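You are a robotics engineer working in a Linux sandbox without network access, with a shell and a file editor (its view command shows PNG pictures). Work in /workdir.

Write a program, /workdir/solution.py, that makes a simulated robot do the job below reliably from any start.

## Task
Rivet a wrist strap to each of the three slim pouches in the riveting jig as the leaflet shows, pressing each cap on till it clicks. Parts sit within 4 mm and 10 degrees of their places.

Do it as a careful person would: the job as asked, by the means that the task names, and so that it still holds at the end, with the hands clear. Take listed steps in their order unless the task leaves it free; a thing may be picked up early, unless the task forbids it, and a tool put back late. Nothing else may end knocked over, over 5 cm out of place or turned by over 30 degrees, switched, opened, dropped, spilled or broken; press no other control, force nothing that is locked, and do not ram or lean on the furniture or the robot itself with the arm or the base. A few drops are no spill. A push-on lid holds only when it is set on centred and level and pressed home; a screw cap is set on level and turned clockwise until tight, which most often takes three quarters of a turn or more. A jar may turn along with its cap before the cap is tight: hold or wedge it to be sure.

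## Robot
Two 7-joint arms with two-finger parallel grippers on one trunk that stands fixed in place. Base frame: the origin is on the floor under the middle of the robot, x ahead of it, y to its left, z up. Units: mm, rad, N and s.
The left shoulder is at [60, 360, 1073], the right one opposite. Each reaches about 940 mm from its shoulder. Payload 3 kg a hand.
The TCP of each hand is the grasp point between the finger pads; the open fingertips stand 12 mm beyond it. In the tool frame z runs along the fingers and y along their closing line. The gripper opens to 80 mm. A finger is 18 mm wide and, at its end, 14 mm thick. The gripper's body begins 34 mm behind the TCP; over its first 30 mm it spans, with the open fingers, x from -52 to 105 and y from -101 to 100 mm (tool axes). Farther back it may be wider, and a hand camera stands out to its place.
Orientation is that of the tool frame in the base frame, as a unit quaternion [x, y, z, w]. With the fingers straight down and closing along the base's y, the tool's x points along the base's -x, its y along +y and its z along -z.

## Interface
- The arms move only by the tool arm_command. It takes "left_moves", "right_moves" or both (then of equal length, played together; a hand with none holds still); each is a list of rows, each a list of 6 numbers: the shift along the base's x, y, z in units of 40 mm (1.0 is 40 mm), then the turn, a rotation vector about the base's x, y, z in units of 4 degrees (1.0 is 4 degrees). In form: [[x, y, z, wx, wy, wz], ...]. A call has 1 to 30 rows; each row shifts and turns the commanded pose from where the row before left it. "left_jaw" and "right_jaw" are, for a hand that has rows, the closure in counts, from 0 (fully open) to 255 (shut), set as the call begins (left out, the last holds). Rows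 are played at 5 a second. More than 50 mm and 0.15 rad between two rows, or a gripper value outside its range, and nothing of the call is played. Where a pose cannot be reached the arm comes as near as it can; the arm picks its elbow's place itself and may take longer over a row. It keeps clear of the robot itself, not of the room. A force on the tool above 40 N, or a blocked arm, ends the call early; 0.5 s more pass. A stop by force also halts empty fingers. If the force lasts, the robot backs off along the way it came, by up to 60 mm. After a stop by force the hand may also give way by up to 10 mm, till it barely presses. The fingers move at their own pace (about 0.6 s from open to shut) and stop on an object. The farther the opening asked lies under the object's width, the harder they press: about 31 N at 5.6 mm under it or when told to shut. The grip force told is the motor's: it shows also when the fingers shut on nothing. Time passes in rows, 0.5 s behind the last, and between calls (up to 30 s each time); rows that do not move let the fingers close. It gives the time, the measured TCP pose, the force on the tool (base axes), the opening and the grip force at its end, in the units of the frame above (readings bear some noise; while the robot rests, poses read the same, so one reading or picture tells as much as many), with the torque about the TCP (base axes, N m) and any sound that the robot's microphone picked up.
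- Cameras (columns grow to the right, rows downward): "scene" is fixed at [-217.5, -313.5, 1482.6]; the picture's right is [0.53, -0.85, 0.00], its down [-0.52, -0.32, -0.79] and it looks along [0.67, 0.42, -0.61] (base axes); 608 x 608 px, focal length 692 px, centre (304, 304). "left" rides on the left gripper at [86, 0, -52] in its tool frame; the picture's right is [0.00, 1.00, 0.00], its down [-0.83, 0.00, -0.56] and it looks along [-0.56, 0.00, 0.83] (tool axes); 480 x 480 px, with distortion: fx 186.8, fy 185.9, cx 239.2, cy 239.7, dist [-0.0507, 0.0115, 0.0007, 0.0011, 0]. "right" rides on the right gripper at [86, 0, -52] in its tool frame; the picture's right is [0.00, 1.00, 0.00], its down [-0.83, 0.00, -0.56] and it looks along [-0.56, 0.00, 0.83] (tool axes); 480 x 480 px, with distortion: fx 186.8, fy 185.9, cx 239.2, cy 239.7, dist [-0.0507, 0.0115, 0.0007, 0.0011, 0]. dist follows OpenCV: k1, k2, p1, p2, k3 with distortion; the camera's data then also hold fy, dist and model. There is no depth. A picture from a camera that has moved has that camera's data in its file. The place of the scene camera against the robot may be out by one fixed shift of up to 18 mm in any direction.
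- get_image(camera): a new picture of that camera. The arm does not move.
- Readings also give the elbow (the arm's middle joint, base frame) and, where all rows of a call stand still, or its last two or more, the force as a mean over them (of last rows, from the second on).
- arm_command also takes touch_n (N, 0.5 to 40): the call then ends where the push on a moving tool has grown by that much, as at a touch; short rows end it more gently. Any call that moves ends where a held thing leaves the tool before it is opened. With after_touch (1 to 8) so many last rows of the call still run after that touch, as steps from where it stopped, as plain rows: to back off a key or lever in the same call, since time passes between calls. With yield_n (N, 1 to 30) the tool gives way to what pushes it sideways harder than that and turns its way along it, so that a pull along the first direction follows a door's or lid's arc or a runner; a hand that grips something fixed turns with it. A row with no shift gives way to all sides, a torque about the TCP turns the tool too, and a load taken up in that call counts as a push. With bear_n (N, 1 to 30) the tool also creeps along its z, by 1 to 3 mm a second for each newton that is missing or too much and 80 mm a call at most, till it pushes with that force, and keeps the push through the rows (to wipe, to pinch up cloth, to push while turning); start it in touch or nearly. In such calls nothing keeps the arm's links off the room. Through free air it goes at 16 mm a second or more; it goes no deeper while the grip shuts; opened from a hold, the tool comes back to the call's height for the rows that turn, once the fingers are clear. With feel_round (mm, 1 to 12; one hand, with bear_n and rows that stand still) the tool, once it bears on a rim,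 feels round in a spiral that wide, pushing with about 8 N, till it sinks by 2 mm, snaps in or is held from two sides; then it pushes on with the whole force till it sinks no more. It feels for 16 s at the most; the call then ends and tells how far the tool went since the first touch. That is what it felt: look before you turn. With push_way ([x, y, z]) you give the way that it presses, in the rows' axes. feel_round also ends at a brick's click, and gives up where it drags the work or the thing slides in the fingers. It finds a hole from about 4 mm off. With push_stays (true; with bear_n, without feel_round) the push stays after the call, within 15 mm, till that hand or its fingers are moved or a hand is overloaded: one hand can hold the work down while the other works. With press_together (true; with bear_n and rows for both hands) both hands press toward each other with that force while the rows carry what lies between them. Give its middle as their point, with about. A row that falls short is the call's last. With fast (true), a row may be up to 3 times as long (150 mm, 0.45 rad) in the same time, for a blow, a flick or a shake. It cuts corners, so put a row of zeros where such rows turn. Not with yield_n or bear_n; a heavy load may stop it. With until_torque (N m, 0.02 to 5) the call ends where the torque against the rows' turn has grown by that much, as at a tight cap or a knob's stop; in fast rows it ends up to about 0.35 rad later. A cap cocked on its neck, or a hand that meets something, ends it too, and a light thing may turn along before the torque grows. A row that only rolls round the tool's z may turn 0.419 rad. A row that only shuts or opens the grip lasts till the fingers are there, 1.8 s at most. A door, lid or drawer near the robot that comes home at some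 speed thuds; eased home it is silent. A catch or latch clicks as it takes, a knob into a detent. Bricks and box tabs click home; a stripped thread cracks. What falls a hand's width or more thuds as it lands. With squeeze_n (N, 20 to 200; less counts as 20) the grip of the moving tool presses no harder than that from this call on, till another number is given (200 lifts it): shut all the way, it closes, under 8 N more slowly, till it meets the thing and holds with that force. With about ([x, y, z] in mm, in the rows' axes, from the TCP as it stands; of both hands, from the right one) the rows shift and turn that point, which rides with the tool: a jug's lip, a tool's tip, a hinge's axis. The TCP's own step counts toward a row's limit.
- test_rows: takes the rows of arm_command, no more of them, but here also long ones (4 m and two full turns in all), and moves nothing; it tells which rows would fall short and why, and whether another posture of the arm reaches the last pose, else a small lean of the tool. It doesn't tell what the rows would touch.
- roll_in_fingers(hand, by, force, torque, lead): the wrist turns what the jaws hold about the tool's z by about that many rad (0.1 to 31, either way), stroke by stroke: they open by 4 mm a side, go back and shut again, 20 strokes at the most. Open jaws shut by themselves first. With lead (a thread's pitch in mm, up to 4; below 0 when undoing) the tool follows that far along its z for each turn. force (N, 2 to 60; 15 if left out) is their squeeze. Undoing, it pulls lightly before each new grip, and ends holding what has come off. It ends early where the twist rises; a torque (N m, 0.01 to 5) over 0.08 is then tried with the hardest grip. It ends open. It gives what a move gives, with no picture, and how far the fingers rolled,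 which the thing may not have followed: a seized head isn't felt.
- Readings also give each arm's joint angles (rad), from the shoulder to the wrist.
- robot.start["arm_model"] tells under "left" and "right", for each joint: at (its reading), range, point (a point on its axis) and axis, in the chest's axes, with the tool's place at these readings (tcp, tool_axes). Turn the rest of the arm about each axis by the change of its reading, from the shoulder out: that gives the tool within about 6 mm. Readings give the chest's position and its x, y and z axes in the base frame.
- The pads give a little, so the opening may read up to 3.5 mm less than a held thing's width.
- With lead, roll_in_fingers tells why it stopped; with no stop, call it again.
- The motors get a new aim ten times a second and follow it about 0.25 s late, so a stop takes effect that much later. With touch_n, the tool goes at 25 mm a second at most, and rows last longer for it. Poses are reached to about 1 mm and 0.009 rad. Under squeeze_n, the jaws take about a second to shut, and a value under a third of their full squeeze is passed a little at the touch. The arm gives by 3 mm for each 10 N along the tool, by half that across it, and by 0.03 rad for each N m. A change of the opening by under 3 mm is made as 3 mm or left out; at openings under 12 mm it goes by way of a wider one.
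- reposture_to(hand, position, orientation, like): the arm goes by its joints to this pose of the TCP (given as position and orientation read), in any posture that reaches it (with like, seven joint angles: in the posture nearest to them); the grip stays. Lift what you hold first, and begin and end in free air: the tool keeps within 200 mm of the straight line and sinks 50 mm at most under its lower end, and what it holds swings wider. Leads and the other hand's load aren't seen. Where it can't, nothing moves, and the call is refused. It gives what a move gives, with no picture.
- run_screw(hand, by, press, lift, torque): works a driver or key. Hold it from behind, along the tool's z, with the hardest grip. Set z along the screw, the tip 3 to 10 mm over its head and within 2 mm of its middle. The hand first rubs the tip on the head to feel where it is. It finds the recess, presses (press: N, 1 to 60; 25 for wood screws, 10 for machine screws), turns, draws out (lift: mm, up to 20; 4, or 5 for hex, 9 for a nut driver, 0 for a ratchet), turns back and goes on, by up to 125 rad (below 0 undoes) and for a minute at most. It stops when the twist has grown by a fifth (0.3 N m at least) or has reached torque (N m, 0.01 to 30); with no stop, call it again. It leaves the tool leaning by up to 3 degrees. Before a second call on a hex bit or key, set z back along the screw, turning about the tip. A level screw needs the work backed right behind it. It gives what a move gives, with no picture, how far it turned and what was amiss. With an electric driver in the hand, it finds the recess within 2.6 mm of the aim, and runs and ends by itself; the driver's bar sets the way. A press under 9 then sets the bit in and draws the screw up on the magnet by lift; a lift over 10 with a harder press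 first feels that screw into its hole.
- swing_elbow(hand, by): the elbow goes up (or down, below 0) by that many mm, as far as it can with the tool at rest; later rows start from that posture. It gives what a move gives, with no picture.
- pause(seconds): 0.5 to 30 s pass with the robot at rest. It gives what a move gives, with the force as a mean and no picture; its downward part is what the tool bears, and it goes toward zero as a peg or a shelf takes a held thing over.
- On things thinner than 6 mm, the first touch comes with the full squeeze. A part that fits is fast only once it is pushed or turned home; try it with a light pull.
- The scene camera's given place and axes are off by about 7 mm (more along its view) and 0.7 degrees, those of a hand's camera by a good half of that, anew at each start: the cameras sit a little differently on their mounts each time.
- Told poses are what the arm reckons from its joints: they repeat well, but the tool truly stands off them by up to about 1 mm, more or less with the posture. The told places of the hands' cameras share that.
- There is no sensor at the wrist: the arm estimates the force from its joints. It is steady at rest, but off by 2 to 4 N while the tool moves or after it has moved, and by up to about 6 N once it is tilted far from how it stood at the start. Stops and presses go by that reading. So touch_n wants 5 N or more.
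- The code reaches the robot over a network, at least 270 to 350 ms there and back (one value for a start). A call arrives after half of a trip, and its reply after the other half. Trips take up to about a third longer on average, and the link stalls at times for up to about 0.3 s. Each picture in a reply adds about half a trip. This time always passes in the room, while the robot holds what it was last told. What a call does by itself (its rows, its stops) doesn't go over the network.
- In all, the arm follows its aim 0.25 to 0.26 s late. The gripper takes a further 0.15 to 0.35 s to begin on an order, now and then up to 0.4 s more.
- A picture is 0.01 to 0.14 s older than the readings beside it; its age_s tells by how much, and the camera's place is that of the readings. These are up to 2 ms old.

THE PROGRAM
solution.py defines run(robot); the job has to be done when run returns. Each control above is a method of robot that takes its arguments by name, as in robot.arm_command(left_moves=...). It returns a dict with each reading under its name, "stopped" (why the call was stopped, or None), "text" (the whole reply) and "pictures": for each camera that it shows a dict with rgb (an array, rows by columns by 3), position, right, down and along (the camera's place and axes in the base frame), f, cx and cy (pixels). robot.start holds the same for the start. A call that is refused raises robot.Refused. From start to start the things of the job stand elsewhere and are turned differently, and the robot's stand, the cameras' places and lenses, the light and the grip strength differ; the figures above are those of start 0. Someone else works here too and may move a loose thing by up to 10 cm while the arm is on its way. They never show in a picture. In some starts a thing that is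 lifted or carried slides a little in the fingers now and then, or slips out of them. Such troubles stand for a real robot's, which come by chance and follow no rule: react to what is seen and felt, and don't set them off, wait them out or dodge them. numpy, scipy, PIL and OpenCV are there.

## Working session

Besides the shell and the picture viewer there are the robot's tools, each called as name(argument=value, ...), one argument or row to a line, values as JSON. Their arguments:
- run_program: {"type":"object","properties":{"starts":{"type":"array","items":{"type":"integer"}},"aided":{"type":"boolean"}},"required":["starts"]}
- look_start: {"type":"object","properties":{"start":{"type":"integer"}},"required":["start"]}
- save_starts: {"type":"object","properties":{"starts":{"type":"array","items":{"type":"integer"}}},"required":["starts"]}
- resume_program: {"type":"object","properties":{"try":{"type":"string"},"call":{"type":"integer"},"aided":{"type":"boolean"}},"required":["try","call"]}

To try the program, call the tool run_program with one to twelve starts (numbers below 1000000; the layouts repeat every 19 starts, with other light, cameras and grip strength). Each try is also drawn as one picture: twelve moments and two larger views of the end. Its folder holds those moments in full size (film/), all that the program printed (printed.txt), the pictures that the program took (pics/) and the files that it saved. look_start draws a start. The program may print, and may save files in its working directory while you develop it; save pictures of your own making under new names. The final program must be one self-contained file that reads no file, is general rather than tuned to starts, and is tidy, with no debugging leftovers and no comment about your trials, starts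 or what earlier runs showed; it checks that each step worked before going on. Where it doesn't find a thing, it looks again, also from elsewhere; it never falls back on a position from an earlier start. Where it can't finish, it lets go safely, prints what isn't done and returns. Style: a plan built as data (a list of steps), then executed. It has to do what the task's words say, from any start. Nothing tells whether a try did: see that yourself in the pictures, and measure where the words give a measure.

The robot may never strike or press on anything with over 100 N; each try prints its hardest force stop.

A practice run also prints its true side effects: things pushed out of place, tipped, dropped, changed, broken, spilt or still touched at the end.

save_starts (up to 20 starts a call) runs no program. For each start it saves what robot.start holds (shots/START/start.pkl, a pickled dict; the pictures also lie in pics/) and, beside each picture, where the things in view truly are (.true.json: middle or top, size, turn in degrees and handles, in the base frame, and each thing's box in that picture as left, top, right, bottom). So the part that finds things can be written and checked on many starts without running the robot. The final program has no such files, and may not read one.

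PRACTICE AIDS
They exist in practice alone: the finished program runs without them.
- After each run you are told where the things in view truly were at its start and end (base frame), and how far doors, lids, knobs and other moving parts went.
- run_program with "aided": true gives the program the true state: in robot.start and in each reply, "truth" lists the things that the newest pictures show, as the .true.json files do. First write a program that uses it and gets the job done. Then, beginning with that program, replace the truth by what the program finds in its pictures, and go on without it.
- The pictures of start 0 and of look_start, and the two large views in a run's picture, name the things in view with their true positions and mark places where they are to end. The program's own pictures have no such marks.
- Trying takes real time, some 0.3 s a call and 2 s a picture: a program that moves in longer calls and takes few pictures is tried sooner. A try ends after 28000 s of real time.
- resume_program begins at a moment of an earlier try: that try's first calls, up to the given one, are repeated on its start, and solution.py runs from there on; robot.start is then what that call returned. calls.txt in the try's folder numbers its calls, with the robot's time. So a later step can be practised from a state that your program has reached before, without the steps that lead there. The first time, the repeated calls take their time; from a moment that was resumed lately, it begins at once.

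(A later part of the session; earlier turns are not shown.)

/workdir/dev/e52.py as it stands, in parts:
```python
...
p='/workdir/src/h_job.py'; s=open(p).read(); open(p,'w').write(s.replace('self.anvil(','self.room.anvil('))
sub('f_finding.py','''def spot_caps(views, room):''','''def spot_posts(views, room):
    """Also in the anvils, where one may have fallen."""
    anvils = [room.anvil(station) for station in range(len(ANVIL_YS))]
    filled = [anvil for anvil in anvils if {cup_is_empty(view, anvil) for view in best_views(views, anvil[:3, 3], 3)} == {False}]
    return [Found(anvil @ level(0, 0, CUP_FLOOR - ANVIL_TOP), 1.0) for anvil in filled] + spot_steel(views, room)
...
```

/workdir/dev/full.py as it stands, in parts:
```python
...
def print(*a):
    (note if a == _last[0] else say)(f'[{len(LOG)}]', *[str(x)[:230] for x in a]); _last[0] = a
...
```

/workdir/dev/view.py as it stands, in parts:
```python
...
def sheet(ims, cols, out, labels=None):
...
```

run_program(
  starts=[179,180,181,182,183,184,185,186,187,188,189,195],
)

```text
start 179: the program ran to its end; ended at 556 s after 295 calls; force stops 0; side effects: none; picture: runs/051_start179/film.png
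truly, at the start (base frame, mm): rivet post middle [442.0, -13.0, 747.0], turned 3.0 degrees; slim pouch middle [484.0, 379.0, 751.0], turned -180.0 degrees; short strap tab middle [398.0, -93.0, 763.0], turned -177.0 degrees; rivet post middle [474.0, -282.0, 747.0], turned 48.0 degrees; slim pouch middle [497.0, 509.0, 751.0], turned 33.0 degrees; short strap tab middle [401.0, -143.0, 763.0], turned -177.0 degrees; rivet post middle [584.0, -129.0, 747.0], turned -141.0 degrees; slim pouch middle [476.0, 663.0, 751.0], turned -161.0 degrees; short strap tab middle [403.0, -193.0, 763.0], turned -177.0 degrees; rivet cap middle [517.0, -88.0, 763.0], turned -87.0 degrees; rivet cap middle [519.0, -138.0, 763.0], turned -87.0 degrees; rivet cap middle [521.0, -188.0, 763.0], turned -87.0 degrees; strap leaflet middle [634.0, 165.0, 888.0], turned -90.0 degrees; riveting jig middle [465.0, 165.0, 754.0], turned -90.0 degrees; rivet board middle [457.0, -140.0, 751.0], turned -87.0 degrees; short wrist strap middle [309.0, -97.0, 751.0]
truly, at the end (base frame, mm): slim pouch middle [483.0, 271.0, 761.0], turned 179.0 degrees; short strap tab middle [398.0, 260.0, 765.0], turned -179.0 degrees; rivet post middle [420.0, 165.0, 764.0], turned 45.0 degrees; slim pouch middle [483.0, 175.0, 761.0], turned 179.0 degrees; short strap tab middle [398.0, 165.0, 765.0], turned -179.0 degrees; slim pouch middle [483.0, 80.0, 761.0], turned 179.0 degrees; short strap tab middle [398.0, 70.0, 765.0], turned -180.0 degrees; rivet cap middle [420.0, 260.0, 770.0], turned -88.0 degrees; rivet cap middle [420.0, 165.0, 770.0], turned -87.0 degrees; rivet cap middle [420.0, 71.0, 770.0], turned -87.0 degrees; short wrist strap middle [308.0, 258.0, 752.0]
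set a post into the middle anvil: a post was no longer where it had been
All three straps are riveted.

start 180: the program ran to its end; ended at 824 s after 403 calls; force stops 1, the hardest at 40 N; side effects: none; picture: runs/051_start180/film.png
truly, at the start (base frame, mm): rivet post middle [446.0, 125.0, 747.0], turned 178.0 degrees; slim pouch middle [623.0, 353.0, 751.0], turned -169.0 degrees; short strap tab middle [507.0, -112.0, 763.0], turned 174.0 degrees; slim pouch middle [717.0, 494.0, 751.0], turned 102.0 degrees; short strap tab middle [502.0, -161.0, 763.0], turned 174.0 degrees; slim pouch middle [528.0, 519.0, 751.0], turned -109.0 degrees; short strap tab middle [497.0, -211.0, 763.0], turned 174.0 degrees; rivet cap middle [625.0, -123.0, 763.0], turned -96.0 degrees; rivet cap middle [620.0, -173.0, 763.0], turned -96.0 degrees; rivet cap middle [615.0, -223.0, 763.0], turned -96.0 degrees; strap leaflet middle [784.0, 115.0, 888.0], turned -90.0 degrees; rivet board middle [558.0, -167.0, 751.0], turned -96.0 degrees; short wrist strap middle [408.0, -202.0, 749.0]; short wrist strap middle [413.0, -153.0, 750.0]; riveting jig middle [615.0, 115.0, 754.0], turned -90.0 degrees; short wrist strap middle [418.0, -103.0, 750.0]
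truly, at the end (base frame, mm): slim pouch middle [633.0, 220.0, 761.0], turned 180.0 degrees; short strap tab middle [548.0, 21.0, 765.0], turned -180.0 degrees; slim pouch middle [633.0, 31.0, 761.0], turned 179.0 degrees; short strap tab middle [548.0, 210.0, 765.0], turned 180.0 degrees; rivet post middle [570.0, 21.0, 764.0], turned 46.0 degrees; slim pouch middle [633.0, 125.0, 761.0], turned 180.0 degrees; short strap tab middle [548.0, 115.0, 765.0], turned 180.0 degrees; rivet cap middle [570.0, 210.0, 770.0], turned -96.0 degrees; rivet cap middle [570.0, 115.0, 770.0], turned -36.0 degrees; short wrist strap middle [459.0, 210.0, 752.0]
lay a strap tab over the left post: the tab slipped out of the fingers
set a cap on the left post: the cap does not sit in the fingers as it should
All three straps are riveted.

start 181: the program ran to its end; ended at 593 s after 318 calls; force stops 0; side effects: none; picture: runs/051_start181/film.png
truly, at the start (base frame, mm): rivet post middle [417.0, -228.0, 747.0], turned 27.0 degrees; slim pouch middle [489.0, 389.0, 751.0], turned -4.0 degrees; short strap tab middle [571.0, -119.0, 763.0], turned 168.0 degrees; rivet post middle [550.0, -16.0, 747.0], turned 148.0 degrees; slim pouch middle [477.0, 511.0, 751.0], turned -167.0 degrees; short strap tab middle [560.0, -168.0, 763.0], turned 168.0 degrees; rivet post middle [712.0, -163.0, 756.0], turned -92.0 degrees; slim pouch middle [679.0, 549.0, 751.0], turned 69.0 degrees; short strap tab middle [549.0, -217.0, 763.0], turned 168.0 degrees; rivet cap middle [686.0, -144.0, 763.0], turned -102.0 degrees; rivet cap middle [676.0, -193.0, 763.0], turned -102.0 degrees; rivet cap middle [665.0, -242.0, 763.0], turned -102.0 degrees; strap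 leaflet middle [734.0, 165.0, 888.0], turned -90.0 degrees; riveting jig middle [565.0, 165.0, 754.0], turned -90.0 degrees; short wrist strap middle [462.0, -198.0, 751.0]; rivet board middle [615.0, -180.0, 751.0], turned -102.0 degrees
truly, at the end (base frame, mm): slim pouch middle [583.0, 271.0, 761.0], turned 180.0 degrees; short strap tab middle [498.0, 260.0, 765.0], turned -180.0 degrees; slim pouch middle [583.0, 175.0, 761.0], turned 179.0 degrees; short strap tab middle [498.0, 165.0, 765.0], turned -180.0 degrees; rivet post middle [520.0, 165.0, 764.0], turned -74.0 degrees; slim pouch middle [583.0, 80.0, 761.0], turned 179.0 degrees; rivet cap middle [520.0, 261.0, 770.0], turned -108.0 degrees; short wrist strap middle [409.0, 260.0, 752.0]
All three straps are riveted.

start 182: the program ran to its end; ended at 532 s after 284 calls; force stops 0; side effects: none; picture: runs/051_start182/film.png
truly, at the start (base frame, mm): rivet post middle [453.0, -121.0, 756.0], turned 152.0 degrees; slim pouch middle [481.0, 342.0, 751.0], turned -167.0 degrees; short strap tab middle [362.0, -158.0, 763.0], turned -174.0 degrees; rivet post middle [530.0, -150.0, 744.0], turned 115.0 degrees; slim pouch middle [641.0, 444.0, 751.0], turned -174.0 degrees; short strap tab middle [367.0, -208.0, 763.0], turned -174.0 degrees; rivet post middle [582.0, -78.0, 747.0], turned -61.0 degrees; slim pouch middle [577.0, 576.0, 751.0], turned 52.0 degrees; short strap tab middle [372.0, -257.0, 763.0], turned -174.0 degrees; rivet cap middle [480.0, -146.0, 763.0], turned -84.0 degrees; rivet cap middle [485.0, -196.0, 763.0], turned -84.0 degrees; rivet cap middle [490.0, -246.0, 763.0], turned -84.0 degrees; strap leaflet middle [684.0, 115.0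, 888.0], turned -90.0 degrees; riveting jig middle [515.0, 115.0, 754.0], turned -90.0 degrees; rivet board middle [423.0, -202.0, 751.0], turned -84.0 degrees; short wrist strap middle [285.0, -266.0, 744.0]
truly, at the end (base frame, mm): slim pouch middle [533.0, 221.0, 761.0], turned 179.0 degrees; short strap tab middle [447.0, 210.0, 765.0], turned -179.0 degrees; rivet post middle [470.0, 21.0, 764.0], turned 139.0 degrees; slim pouch middle [532.0, 31.0, 761.0], turned 179.0 degrees; short strap tab middle [447.0, 115.0, 765.0], turned -179.0 degrees; rivet post middle [470.0, 116.0, 764.0], turned -104.0 degrees; slim pouch middle [533.0, 126.0, 761.0], turned 179.0 degrees; short strap tab middle [447.0, 20.0, 765.0], turned -179.0 degrees; rivet cap middle [470.0, 210.0, 770.0], turned -84.0 degrees; rivet cap middle [470.0, 116.0, 770.0], turned -84.0 degrees; rivet cap middle [470.0, 21.0, 770.0], turned -84.0 degrees; short wrist strap middle [358.0, 209.0, 752.0]; rivet board middle [423.0, -202.0, 751.0], turned -84.0 degrees
All three straps are riveted.

start 183: the program ran to its end; ended at 503 s after 275 calls; force stops 0; side effects: none; picture: runs/051_start183/film.png
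truly, at the start (base frame, mm): rivet post middle [557.0, -193.0, 747.0], turned 4.0 degrees; slim pouch middle [528.0, 446.0, 751.0], turned -176.0 degrees; short strap tab middle [404.0, -29.0, 763.0], turned -163.0 degrees; rivet post middle [410.0, -229.0, 747.0], turned 139.0 degrees; slim pouch middle [533.0, 549.0, 751.0], turned -164.0 degrees; short strap tab middle [419.0, -76.0, 763.0], turned -163.0 degrees; rivet post middle [460.0, 6.0, 756.0], turned 159.0 degrees; slim pouch middle [593.0, 692.0, 751.0], turned -139.0 degrees; short strap tab middle [434.0, -124.0, 763.0], turned -163.0 degrees; rivet cap middle [518.0, 6.0, 763.0], turned -73.0 degrees; rivet cap middle [532.0, -42.0, 763.0], turned -73.0 degrees; rivet cap middle [547.0, -89.0, 763.0], turned -73.0 degrees; strap leaflet middle [684.0, 215.0, 888.0], turned -90.0 degrees; riveting jig middle [515.0, 215.0, 754.0], turned -90.0 degrees; rivet board middle [473.0, -60.0, 751.0], turned -73.0 degrees; short wrist strap middle [348.0, -150.0, 751.0]
truly, at the end (base frame, mm): slim pouch middle [533.0, 321.0, 761.0], turned 179.0 degrees; slim pouch middle [533.0, 226.0, 761.0], turned 179.0 degrees; short strap tab middle [447.0, 215.0, 765.0], turned 180.0 degrees; slim pouch middle [533.0, 131.0, 761.0], turned 180.0 degrees; short strap tab middle [448.0, 120.0, 765.0], turned 179.0 degrees; rivet cap middle [470.0, 215.0, 770.0], turned -72.0 degrees; rivet cap middle [470.0, 120.0, 770.0], turned -72.0 degrees; short wrist strap middle [358.0, 215.0, 752.0]
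set a post into the middle anvil: a post was no longer where it had been
All three straps are riveted.

start 184: the program ran to its end; ended at 596 s after 306 calls; force stops 0; side effects: none; picture: runs/051_start184/film.png
truly, at the start (base frame, mm): rivet post middle [387.0, -340.0, 747.0], turned -50.0 degrees; slim pouch middle [481.0, 300.0, 751.0], turned -170.0 degrees; short strap tab middle [484.0, -190.0, 763.0], turned -180.0 degrees; rivet post middle [622.0, -383.0, 747.0], turned 11.0 degrees; slim pouch middle [496.0, 404.0, 751.0], turned 171.0 degrees; short strap tab middle [484.0, -240.0, 763.0], turned -180.0 degrees; rivet post middle [346.0, 45.0, 747.0], turned 59.0 degrees; slim pouch middle [628.0, 534.0, 751.0], turned -10.0 degrees; short strap tab middle [484.0, -290.0, 763.0], turned -180.0 degrees; rivet cap middle [602.0, -190.0, 763.0], turned -90.0 degrees; rivet cap middle [602.0, -240.0, 763.0], turned -90.0 degrees; rivet cap middle [602.0, -290.0, 763.0], turned -90.0 degrees; strap leaflet middle [685.0, 65.0, 888.0], turned -90.0 degrees; rivet board middle [540.0, -240.0, 751.0], turned -90.0 degrees; riveting jig middle [515.0, 65.0, 754.0], turned -90.0 degrees; short wrist strap middle [394.0, -290.0, 751.0]
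truly, at the end (base frame, mm): rivet post middle [470.0, 65.0, 764.0], turned -47.0 degrees; slim pouch middle [533.0, 170.0, 761.0], turned 179.0 degrees; short strap tab middle [448.0, 160.0, 765.0], turned 180.0 degrees; rivet post middle [470.0, -30.0, 764.0], turned 14.0 degrees; slim pouch middle [533.0, 75.0, 761.0], turned 179.0 degrees; short strap tab middle [448.0, 65.0, 765.0], turned -180.0 degrees; rivet post middle [470.0, 160.0, 764.0], turned 52.0 degrees; slim pouch middle [533.0, -20.0, 761.0], turned 179.0 degrees; short strap tab middle [448.0, -30.0, 765.0], turned -180.0 degrees; rivet cap middle [470.0, 160.0, 770.0], turned -90.0 degrees; rivet cap middle [470.0, 65.0, 770.0], turned -90.0 degrees; rivet cap middle [470.0, -30.0, 770.0], turned -90.0 degrees
lay a strap tab over the left post: the tab does not sit in the fingers as it should
All three straps are riveted.

start 185: the program ran to its end; ended at 571 s after 301 calls; force stops 0; side effects: none; picture: runs/051_start185/film.png
truly, at the start (base frame, mm): rivet post middle [646.0, -184.0, 747.0], turned -153.0 degrees; slim pouch middle [410.0, 338.0, 751.0], turned -170.0 degrees; short strap tab middle [389.0, -173.0, 763.0], turned 180.0 degrees; rivet post middle [478.0, -254.0, 756.0], turned 6.0 degrees; slim pouch middle [563.0, 436.0, 751.0], turned -4.0 degrees; short strap tab middle [389.0, -223.0, 763.0], turned 180.0 degrees; rivet post middle [611.0, -226.0, 747.0], turned 158.0 degrees; slim pouch middle [385.0, 611.0, 751.0], turned 18.0 degrees; short strap tab middle [389.0, -273.0, 763.0], turned 180.0 degrees; rivet cap middle [508.0, -174.0, 763.0], turned -90.0 degrees; rivet cap middle [507.0, -224.0, 763.0], turned -90.0 degrees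; rivet cap middle [507.0, -274.0, 763.0], turned -90.0 degrees; strap leaflet middle [634.0, 115.0, 888.0], turned -90.0 degrees; riveting jig middle [465.0, 115.0, 754.0], turned -90.0 degrees; rivet board middle [445.0, -224.0, 751.0], turned -90.0 degrees; short wrist strap middle [299.0, -273.0, 751.0]
truly, at the end (base frame, mm): rivet post middle [420.0, 20.0, 764.0], turned -108.0 degrees; slim pouch middle [483.0, 221.0, 761.0], turned 180.0 degrees; short strap tab middle [398.0, 210.0, 765.0], turned -179.0 degrees; slim pouch middle [483.0, 125.0, 761.0], turned 179.0 degrees; short strap tab middle [398.0, 115.0, 765.0], turned -180.0 degrees; rivet post middle [420.0, 115.0, 764.0], turned 165.0 degrees; slim pouch middle [483.0, 31.0, 761.0], turned 179.0 degrees; short strap tab middle [398.0, 20.0, 765.0], turned -180.0 degrees; rivet cap middle [420.0, 210.0, 770.0], turned -90.0 degrees; rivet cap middle [420.0, 115.0, 770.0], turned -90.0 degrees; rivet cap middle [420.0, 20.0, 770.0], turned -90.0 degrees; short wrist strap middle [309.0, 209.0, 752.0]; rivet board middle [446.0, -223.0, 751.0], turned -90.0 degrees
All three straps are riveted.

start 186: the program ran to its end; ended at 627 s after 324 calls; force stops 0; side effects: none; picture: runs/051_start186/film.png
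truly, at the start (base frame, mm): rivet post middle [415.0, -10.0, 749.0], turned 69.0 degrees; slim pouch middle [352.0, 403.0, 751.0], turned 10.0 degrees; short strap tab middle [370.0, -44.0, 763.0], turned 168.0 degrees; rivet post middle [556.0, -152.0, 747.0], turned -87.0 degrees; slim pouch middle [571.0, 465.0, 751.0], turned -10.0 degrees; short strap tab middle [359.0, -93.0, 763.0], turned 168.0 degrees; rivet post middle [605.0, -122.0, 747.0], turned -2.0 degrees; slim pouch middle [537.0, 564.0, 751.0], turned -177.0 degrees; short strap tab middle [348.0, -142.0, 763.0], turned 168.0 degrees; rivet cap middle [485.0, -69.0, 763.0], turned -102.0 degrees; rivet cap middle [475.0, -118.0, 763.0], turned -102.0 degrees; rivet cap middle [464.0, -167.0, 763.0], turned -102.0 degrees; strap leaflet middle [635.0, 165.0, 888.0], turned -90.0 degrees; rivet board middle [414.0, -105.0, 751.0], turned -102.0 degrees; riveting jig middle [465.0, 165.0, 754.0], turned -90.0 degrees; short wrist strap middle [261.0, -123.0, 750.0]
truly, at the end (base frame, mm): slim pouch middle [483.0, 270.0, 761.0], turned 179.0 degrees; short strap tab middle [398.0, 260.0, 765.0], turned 180.0 degrees; rivet post middle [420.0, 165.0, 764.0], turned -105.0 degrees; slim pouch middle [483.0, 81.0, 761.0], turned 179.0 degrees; short strap tab middle [398.0, 165.0, 765.0], turned -180.0 degrees; slim pouch middle [483.0, 175.0, 761.0], turned 180.0 degrees; short strap tab middle [398.0, 70.0, 765.0], turned -180.0 degrees; rivet cap middle [420.0, 260.0, 770.0], turned -104.0 degrees; rivet cap middle [420.0, 165.0, 770.0], turned -104.0 degrees; rivet cap middle [420.0, 70.0, 770.0], turned -105.0 degrees; short wrist strap middle [309.0, 260.0, 752.0]
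All three straps are riveted.

start 187: the program ran to its end; ended at 584 s after 305 calls; force stops 0; side effects: none; picture: runs/051_start187/film.png
truly, at the start (base frame, mm): rivet post middle [554.0, -28.0, 747.0], turned 43.0 degrees; slim pouch middle [402.0, 446.0, 751.0], turned -180.0 degrees; short strap tab middle [345.0, -10.0, 763.0], turned -173.0 degrees; rivet post middle [626.0, -167.0, 747.0], turned 106.0 degrees; slim pouch middle [491.0, 532.0, 751.0], turned 168.0 degrees; short strap tab middle [351.0, -60.0, 763.0], turned -173.0 degrees; rivet post middle [555.0, -170.0, 747.0], turned 74.0 degrees; slim pouch middle [532.0, 678.0, 751.0], turned 19.0 degrees; short strap tab middle [357.0, -110.0, 763.0], turned -173.0 degrees; rivet cap middle [463.0, 4.0, 763.0], turned -83.0 degrees; rivet cap middle [469.0, -45.0, 763.0], turned -83.0 degrees; rivet cap middle [475.0, -95.0, 763.0], turned -83.0 degrees; strap leaflet middle [635.0, 215.0, 888.0], turned -90.0 degrees; riveting jig middle [465.0, 215.0, 754.0], turned -90.0 degrees; rivet board middle [407.0, -53.0, 751.0], turned -83.0 degrees; short wrist strap middle [257.0, -21.0, 749.0]
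truly, at the end (base frame, mm): slim pouch middle [483.0, 320.0, 761.0], turned 180.0 degrees; short strap tab middle [398.0, 310.0, 765.0], turned -180.0 degrees; rivet post middle [420.0, 120.0, 764.0], turned 108.0 degrees; slim pouch middle [483.0, 225.0, 761.0], turned 180.0 degrees; short strap tab middle [398.0, 215.0, 765.0], turned 180.0 degrees; slim pouch middle [483.0, 131.0, 761.0], turned 180.0 degrees; short strap tab middle [398.0, 120.0, 765.0], turned -180.0 degrees; rivet cap middle [420.0, 310.0, 770.0], turned -83.0 degrees; rivet cap middle [420.0, 215.0, 770.0], turned -68.0 degrees; short wrist strap middle [309.0, 309.0, 752.0]; short wrist strap middle [309.0, 215.0, 752.0]; riveting jig middle [465.0, 215.0, 754.0], turned -90.0 degrees
lay a strap tab over the left post: the tab slipped out of the fingers
All three straps are riveted.

start 188: the program ran to its end; ended at 609 s after 311 calls; force stops 0; side effects: none; picture: runs/051_start188/film.png
truly, at the start (base frame, mm): rivet post middle [565.0, -39.0, 744.0], turned 52.0 degrees; slim pouch middle [474.0, 385.0, 751.0], turned -14.0 degrees; short strap tab middle [484.0, -90.0, 763.0], turned -180.0 degrees; rivet post middle [546.0, -17.0, 747.0], turned -124.0 degrees; slim pouch middle [499.0, 487.0, 751.0], turned -179.0 degrees; short strap tab middle [484.0, -140.0, 763.0], turned -180.0 degrees; rivet post middle [557.0, -272.0, 747.0], turned -51.0 degrees; slim pouch middle [570.0, 621.0, 751.0], turned 174.0 degrees; short strap tab middle [484.0, -190.0, 763.0], turned -180.0 degrees; rivet cap middle [602.0, -90.0, 763.0], turned -90.0 degrees; rivet cap middle [602.0, -140.0, 763.0], turned -90.0 degrees; rivet cap middle [602.0, -190.0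, 763.0], turned -90.0 degrees; strap leaflet middle [684.0, 165.0, 888.0], turned -90.0 degrees; short wrist strap middle [394.0, -190.0, 751.0]; riveting jig middle [515.0, 165.0, 754.0], turned -90.0 degrees; rivet board middle [540.0, -140.0, 751.0], turned -90.0 degrees
truly, at the end (base frame, mm): slim pouch middle [533.0, 80.0, 761.0], turned 179.0 degrees; short strap tab middle [447.0, 261.0, 765.0], turned 180.0 degrees; slim pouch middle [533.0, 271.0, 761.0], turned 179.0 degrees; short strap tab middle [448.0, 165.0, 765.0], turned -180.0 degrees; rivet post middle [470.0, 165.0, 764.0], turned -46.0 degrees; slim pouch middle [533.0, 176.0, 761.0], turned 179.0 degrees; short strap tab middle [448.0, 70.0, 765.0], turned -179.0 degrees; rivet cap middle [470.0, 261.0, 770.0], turned -90.0 degrees; rivet cap middle [470.0, 165.0, 770.0], turned -90.0 degrees; rivet cap middle [470.0, 70.0, 770.0], turned -86.0 degrees; short wrist strap middle [358.0, 260.0, 752.0]
All three straps are riveted.

start 189: the program ran to its end; ended at 532 s after 278 calls; force stops 0; side effects: none; picture: runs/051_start189/film.png
truly, at the start (base frame, mm): rivet post middle [732.0, -26.0, 747.0], turned -34.0 degrees; slim pouch middle [495.0, 490.0, 751.0], turned 174.0 degrees; short strap tab middle [480.0, -5.0, 763.0], turned 175.0 degrees; rivet post middle [623.0, -91.0, 756.0], turned 2.0 degrees; slim pouch middle [462.0, 601.0, 751.0], turned 171.0 degrees; short strap tab middle [476.0, -55.0, 763.0], turned 175.0 degrees; rivet post middle [601.0, 81.0, 747.0], turned -34.0 degrees; slim pouch middle [590.0, 768.0, 751.0], turned 69.0 degrees; short strap tab middle [472.0, -105.0, 763.0], turned 175.0 degrees; rivet cap middle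 [598.0, -15.0, 763.0], turned -95.0 degrees; rivet cap middle [594.0, -65.0, 763.0], turned -95.0 degrees; rivet cap middle [590.0, -114.0, 763.0], turned -95.0 degrees; strap leaflet middle [735.0, 265.0, 888.0], turned -90.0 degrees; riveting jig middle [565.0, 265.0, 754.0], turned -90.0 degrees; rivet board middle [533.0, -59.0, 751.0], turned -95.0 degrees; short wrist strap middle [383.0, -97.0, 751.0]
truly, at the end (base frame, mm): rivet post middle [520.0, 170.0, 764.0], turned -75.0 degrees; slim pouch middle [583.0, 370.0, 761.0], turned 179.0 degrees; short strap tab middle [498.0, 360.0, 765.0], turned 180.0 degrees; slim pouch middle [583.0, 275.0, 761.0], turned 180.0 degrees; short strap tab middle [498.0, 265.0, 765.0], turned 180.0 degrees; slim pouch middle [583.0, 180.0, 761.0], turned 180.0 degrees; short strap tab middle [498.0, 170.0, 765.0], turned 180.0 degrees; rivet cap middle [521.0, 360.0, 770.0], turned -95.0 degrees; rivet cap middle [520.0, 265.0, 770.0], turned -95.0 degrees; short wrist strap middle [409.0, 360.0, 752.0]; short wrist strap middle [409.0, 265.0, 752.0]
All three straps are riveted.

start 195: the program ran to its end; ended at 576 s after 308 calls; force stops 0; side effects: none; picture: runs/051_start195/film.png
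truly, at the start (base frame, mm): rivet post middle [565.0, -326.0, 747.0], turned -68.0 degrees; slim pouch middle [482.0, 323.0, 751.0], turned 180.0 degrees; short strap tab middle [415.0, -150.0, 763.0], turned 177.0 degrees; rivet post middle [519.0, -103.0, 744.0], turned -49.0 degrees; slim pouch middle [593.0, 452.0, 751.0], turned -174.0 degrees; short strap tab middle [413.0, -200.0, 763.0], turned 177.0 degrees; rivet post middle [306.0, -24.0, 747.0], turned -64.0 degrees; slim pouch middle [559.0, 586.0, 751.0], turned -74.0 degrees; short strap tab middle [410.0, -250.0, 763.0], turned 177.0 degrees; rivet cap middle [533.0, -155.0, 763.0], turned -93.0 degrees; rivet cap middle [531.0, -205.0, 763.0], turned -93.0 degrees; rivet cap middle [529.0, -255.0, 763.0], turned -93.0 degrees; strap leaflet middle [634.0, 115.0, 888.0], turned -90.0 degrees; rivet board middle [469.0, -202.0, 751.0], turned -93.0 degrees; riveting jig middle [465.0, 115.0, 754.0], turned -90.0 degrees; short wrist strap middle [321.0, -246.0, 751.0]
truly, at the end (base frame, mm): rivet post middle [420.0, 115.0, 764.0], turned -69.0 degrees; slim pouch middle [483.0, 221.0, 761.0], turned 179.0 degrees; short strap tab middle [398.0, 210.0, 765.0], turned -180.0 degrees; rivet post middle [420.0, 20.0, 764.0], turned -41.0 degrees; slim pouch middle [483.0, 125.0, 761.0], turned 180.0 degrees; short strap tab middle [398.0, 115.0, 765.0], turned 180.0 degrees; slim pouch middle [483.0, 30.0, 761.0], turned 179.0 degrees; short strap tab middle [397.0, 19.0, 765.0], turned -180.0 degrees; rivet cap middle [420.0, 210.0, 770.0], turned -93.0 degrees; rivet cap middle [420.0, 115.0, 770.0], turned -93.0 degrees; rivet cap middle [420.0, 20.0, 770.0], turned -90.0 degrees; short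 wrist strap middle [309.0, 210.0, 752.0]
All three straps are riveted.
```

```bash
cd /workdir; cmp solution.py tmp/final_v51.py && cmp solution.py runs/051_start195/solution.py && echo "solution.py is the file that was run"; grep -n "open(\|pickle\|truth\|note(\|say(\|harness" solution.py; cd dev; cat > ends3.py <<'EOF'
import glob
import numpy as np
from PIL import Image
from view import *
ims=[];lab=[]
for d in sorted(glob.glob('/workdir/runs/051_start*'))+[d for d in sorted(glob.glob('/workdir/runs/048_start*')) if '176' not in d]:
    ps=sorted(glob.glob(d+'/pics/*_left.png')+glob.glob(d+'/pics/*_right.png'),key=lambda p:int(p.split('/')[-1].split('_')[0]))
    for k,t in ((-4,'middle cap set'),(-1,'right cap set')):
        ims.append(np.array(Image.open(ps[k]).convert('RGB'))[190:330]); lab.append(d.split('start')[-1]+' '+t)
sheet(ims,4,'a.png',lab)
EOF
python ends3.py
```

```text
solution.py is the file that was run
```

View /workdir/tmp/a.png

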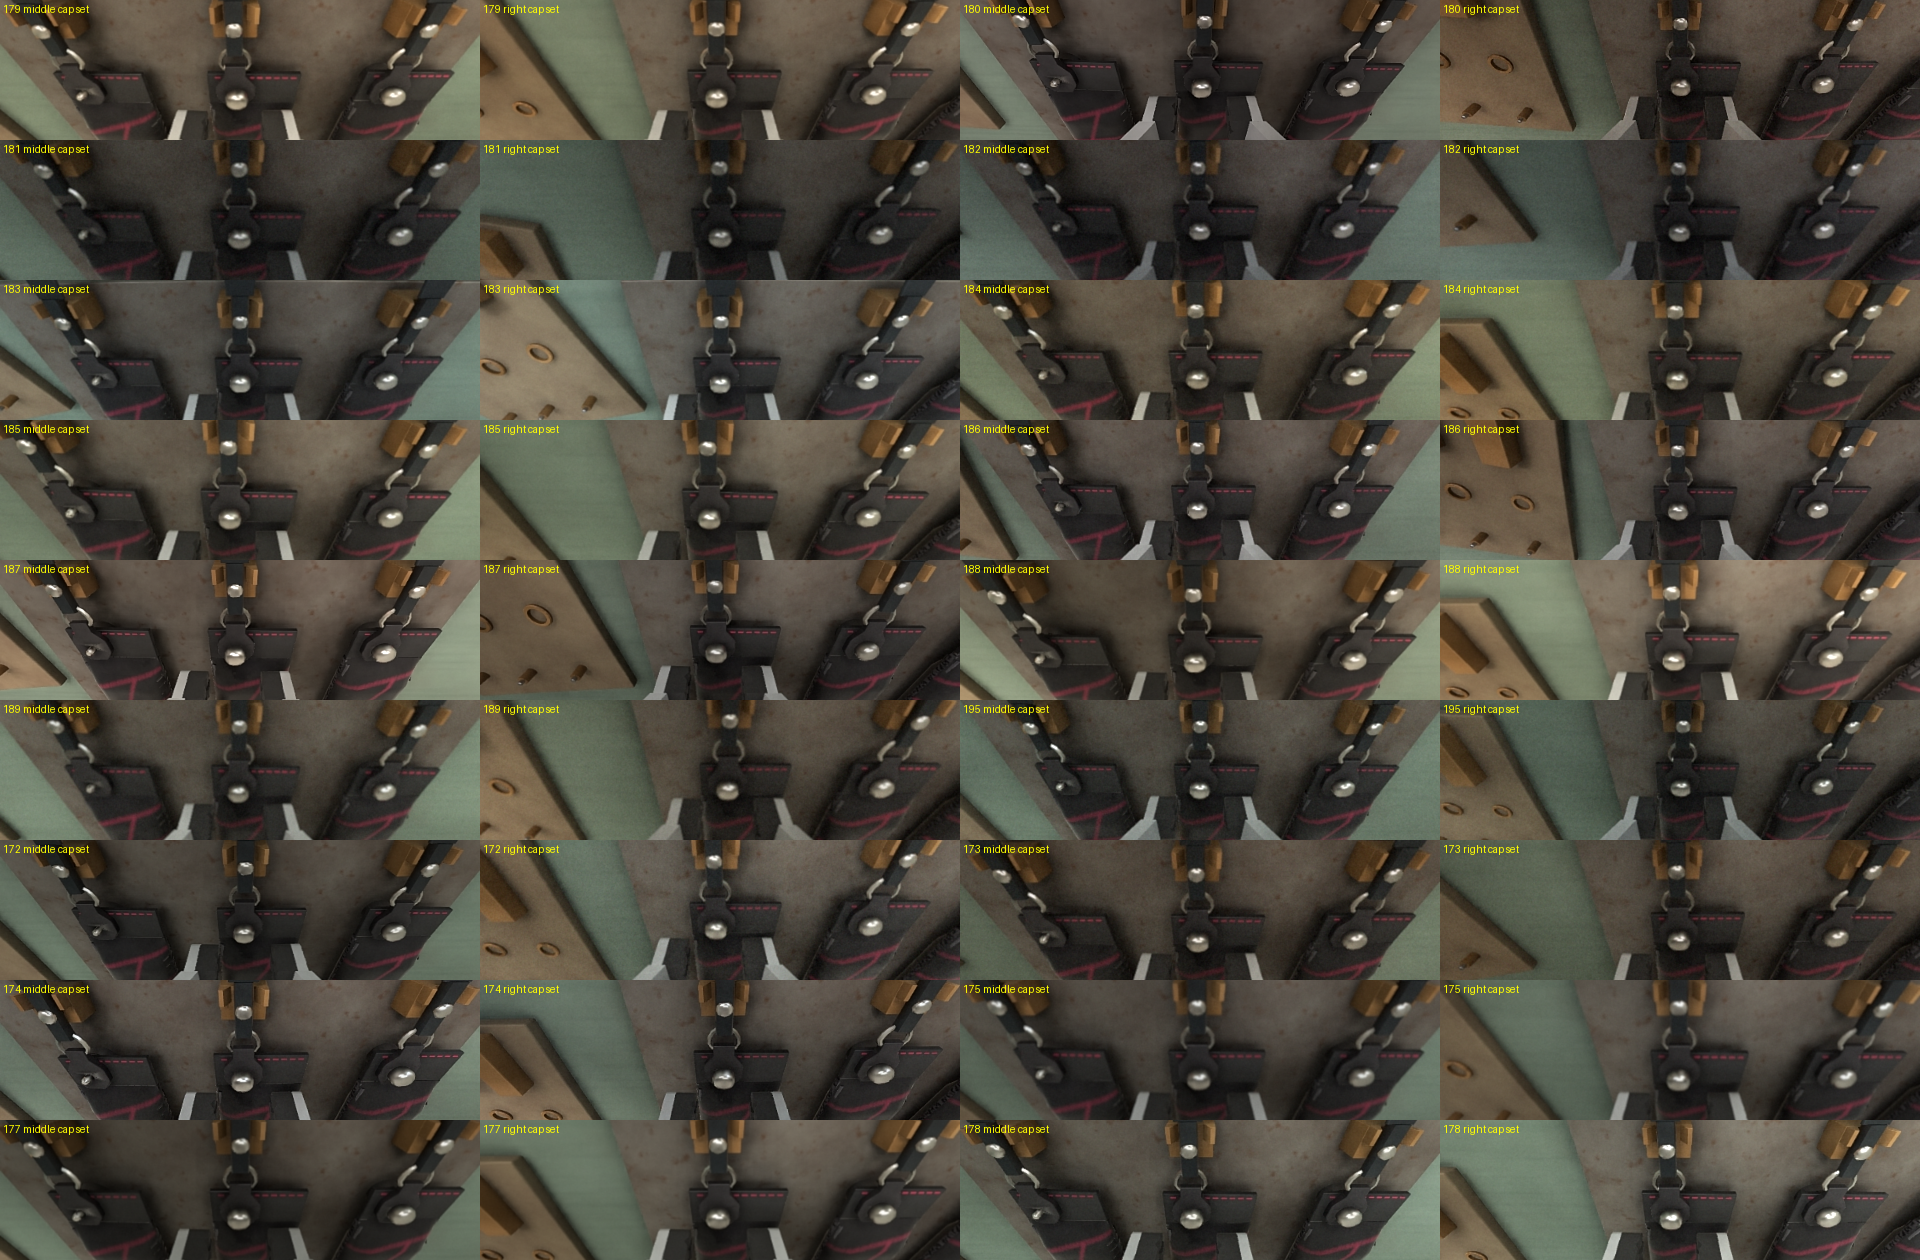

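```bash
cd /workdir && cmp solution.py tmp/final_v51.py && echo identical && python3 -c "import ast;ast.parse(open('solution.py').read());print('parses')" && wc -l solution.py
```

```text
identical
parses
2224 solution.py
```

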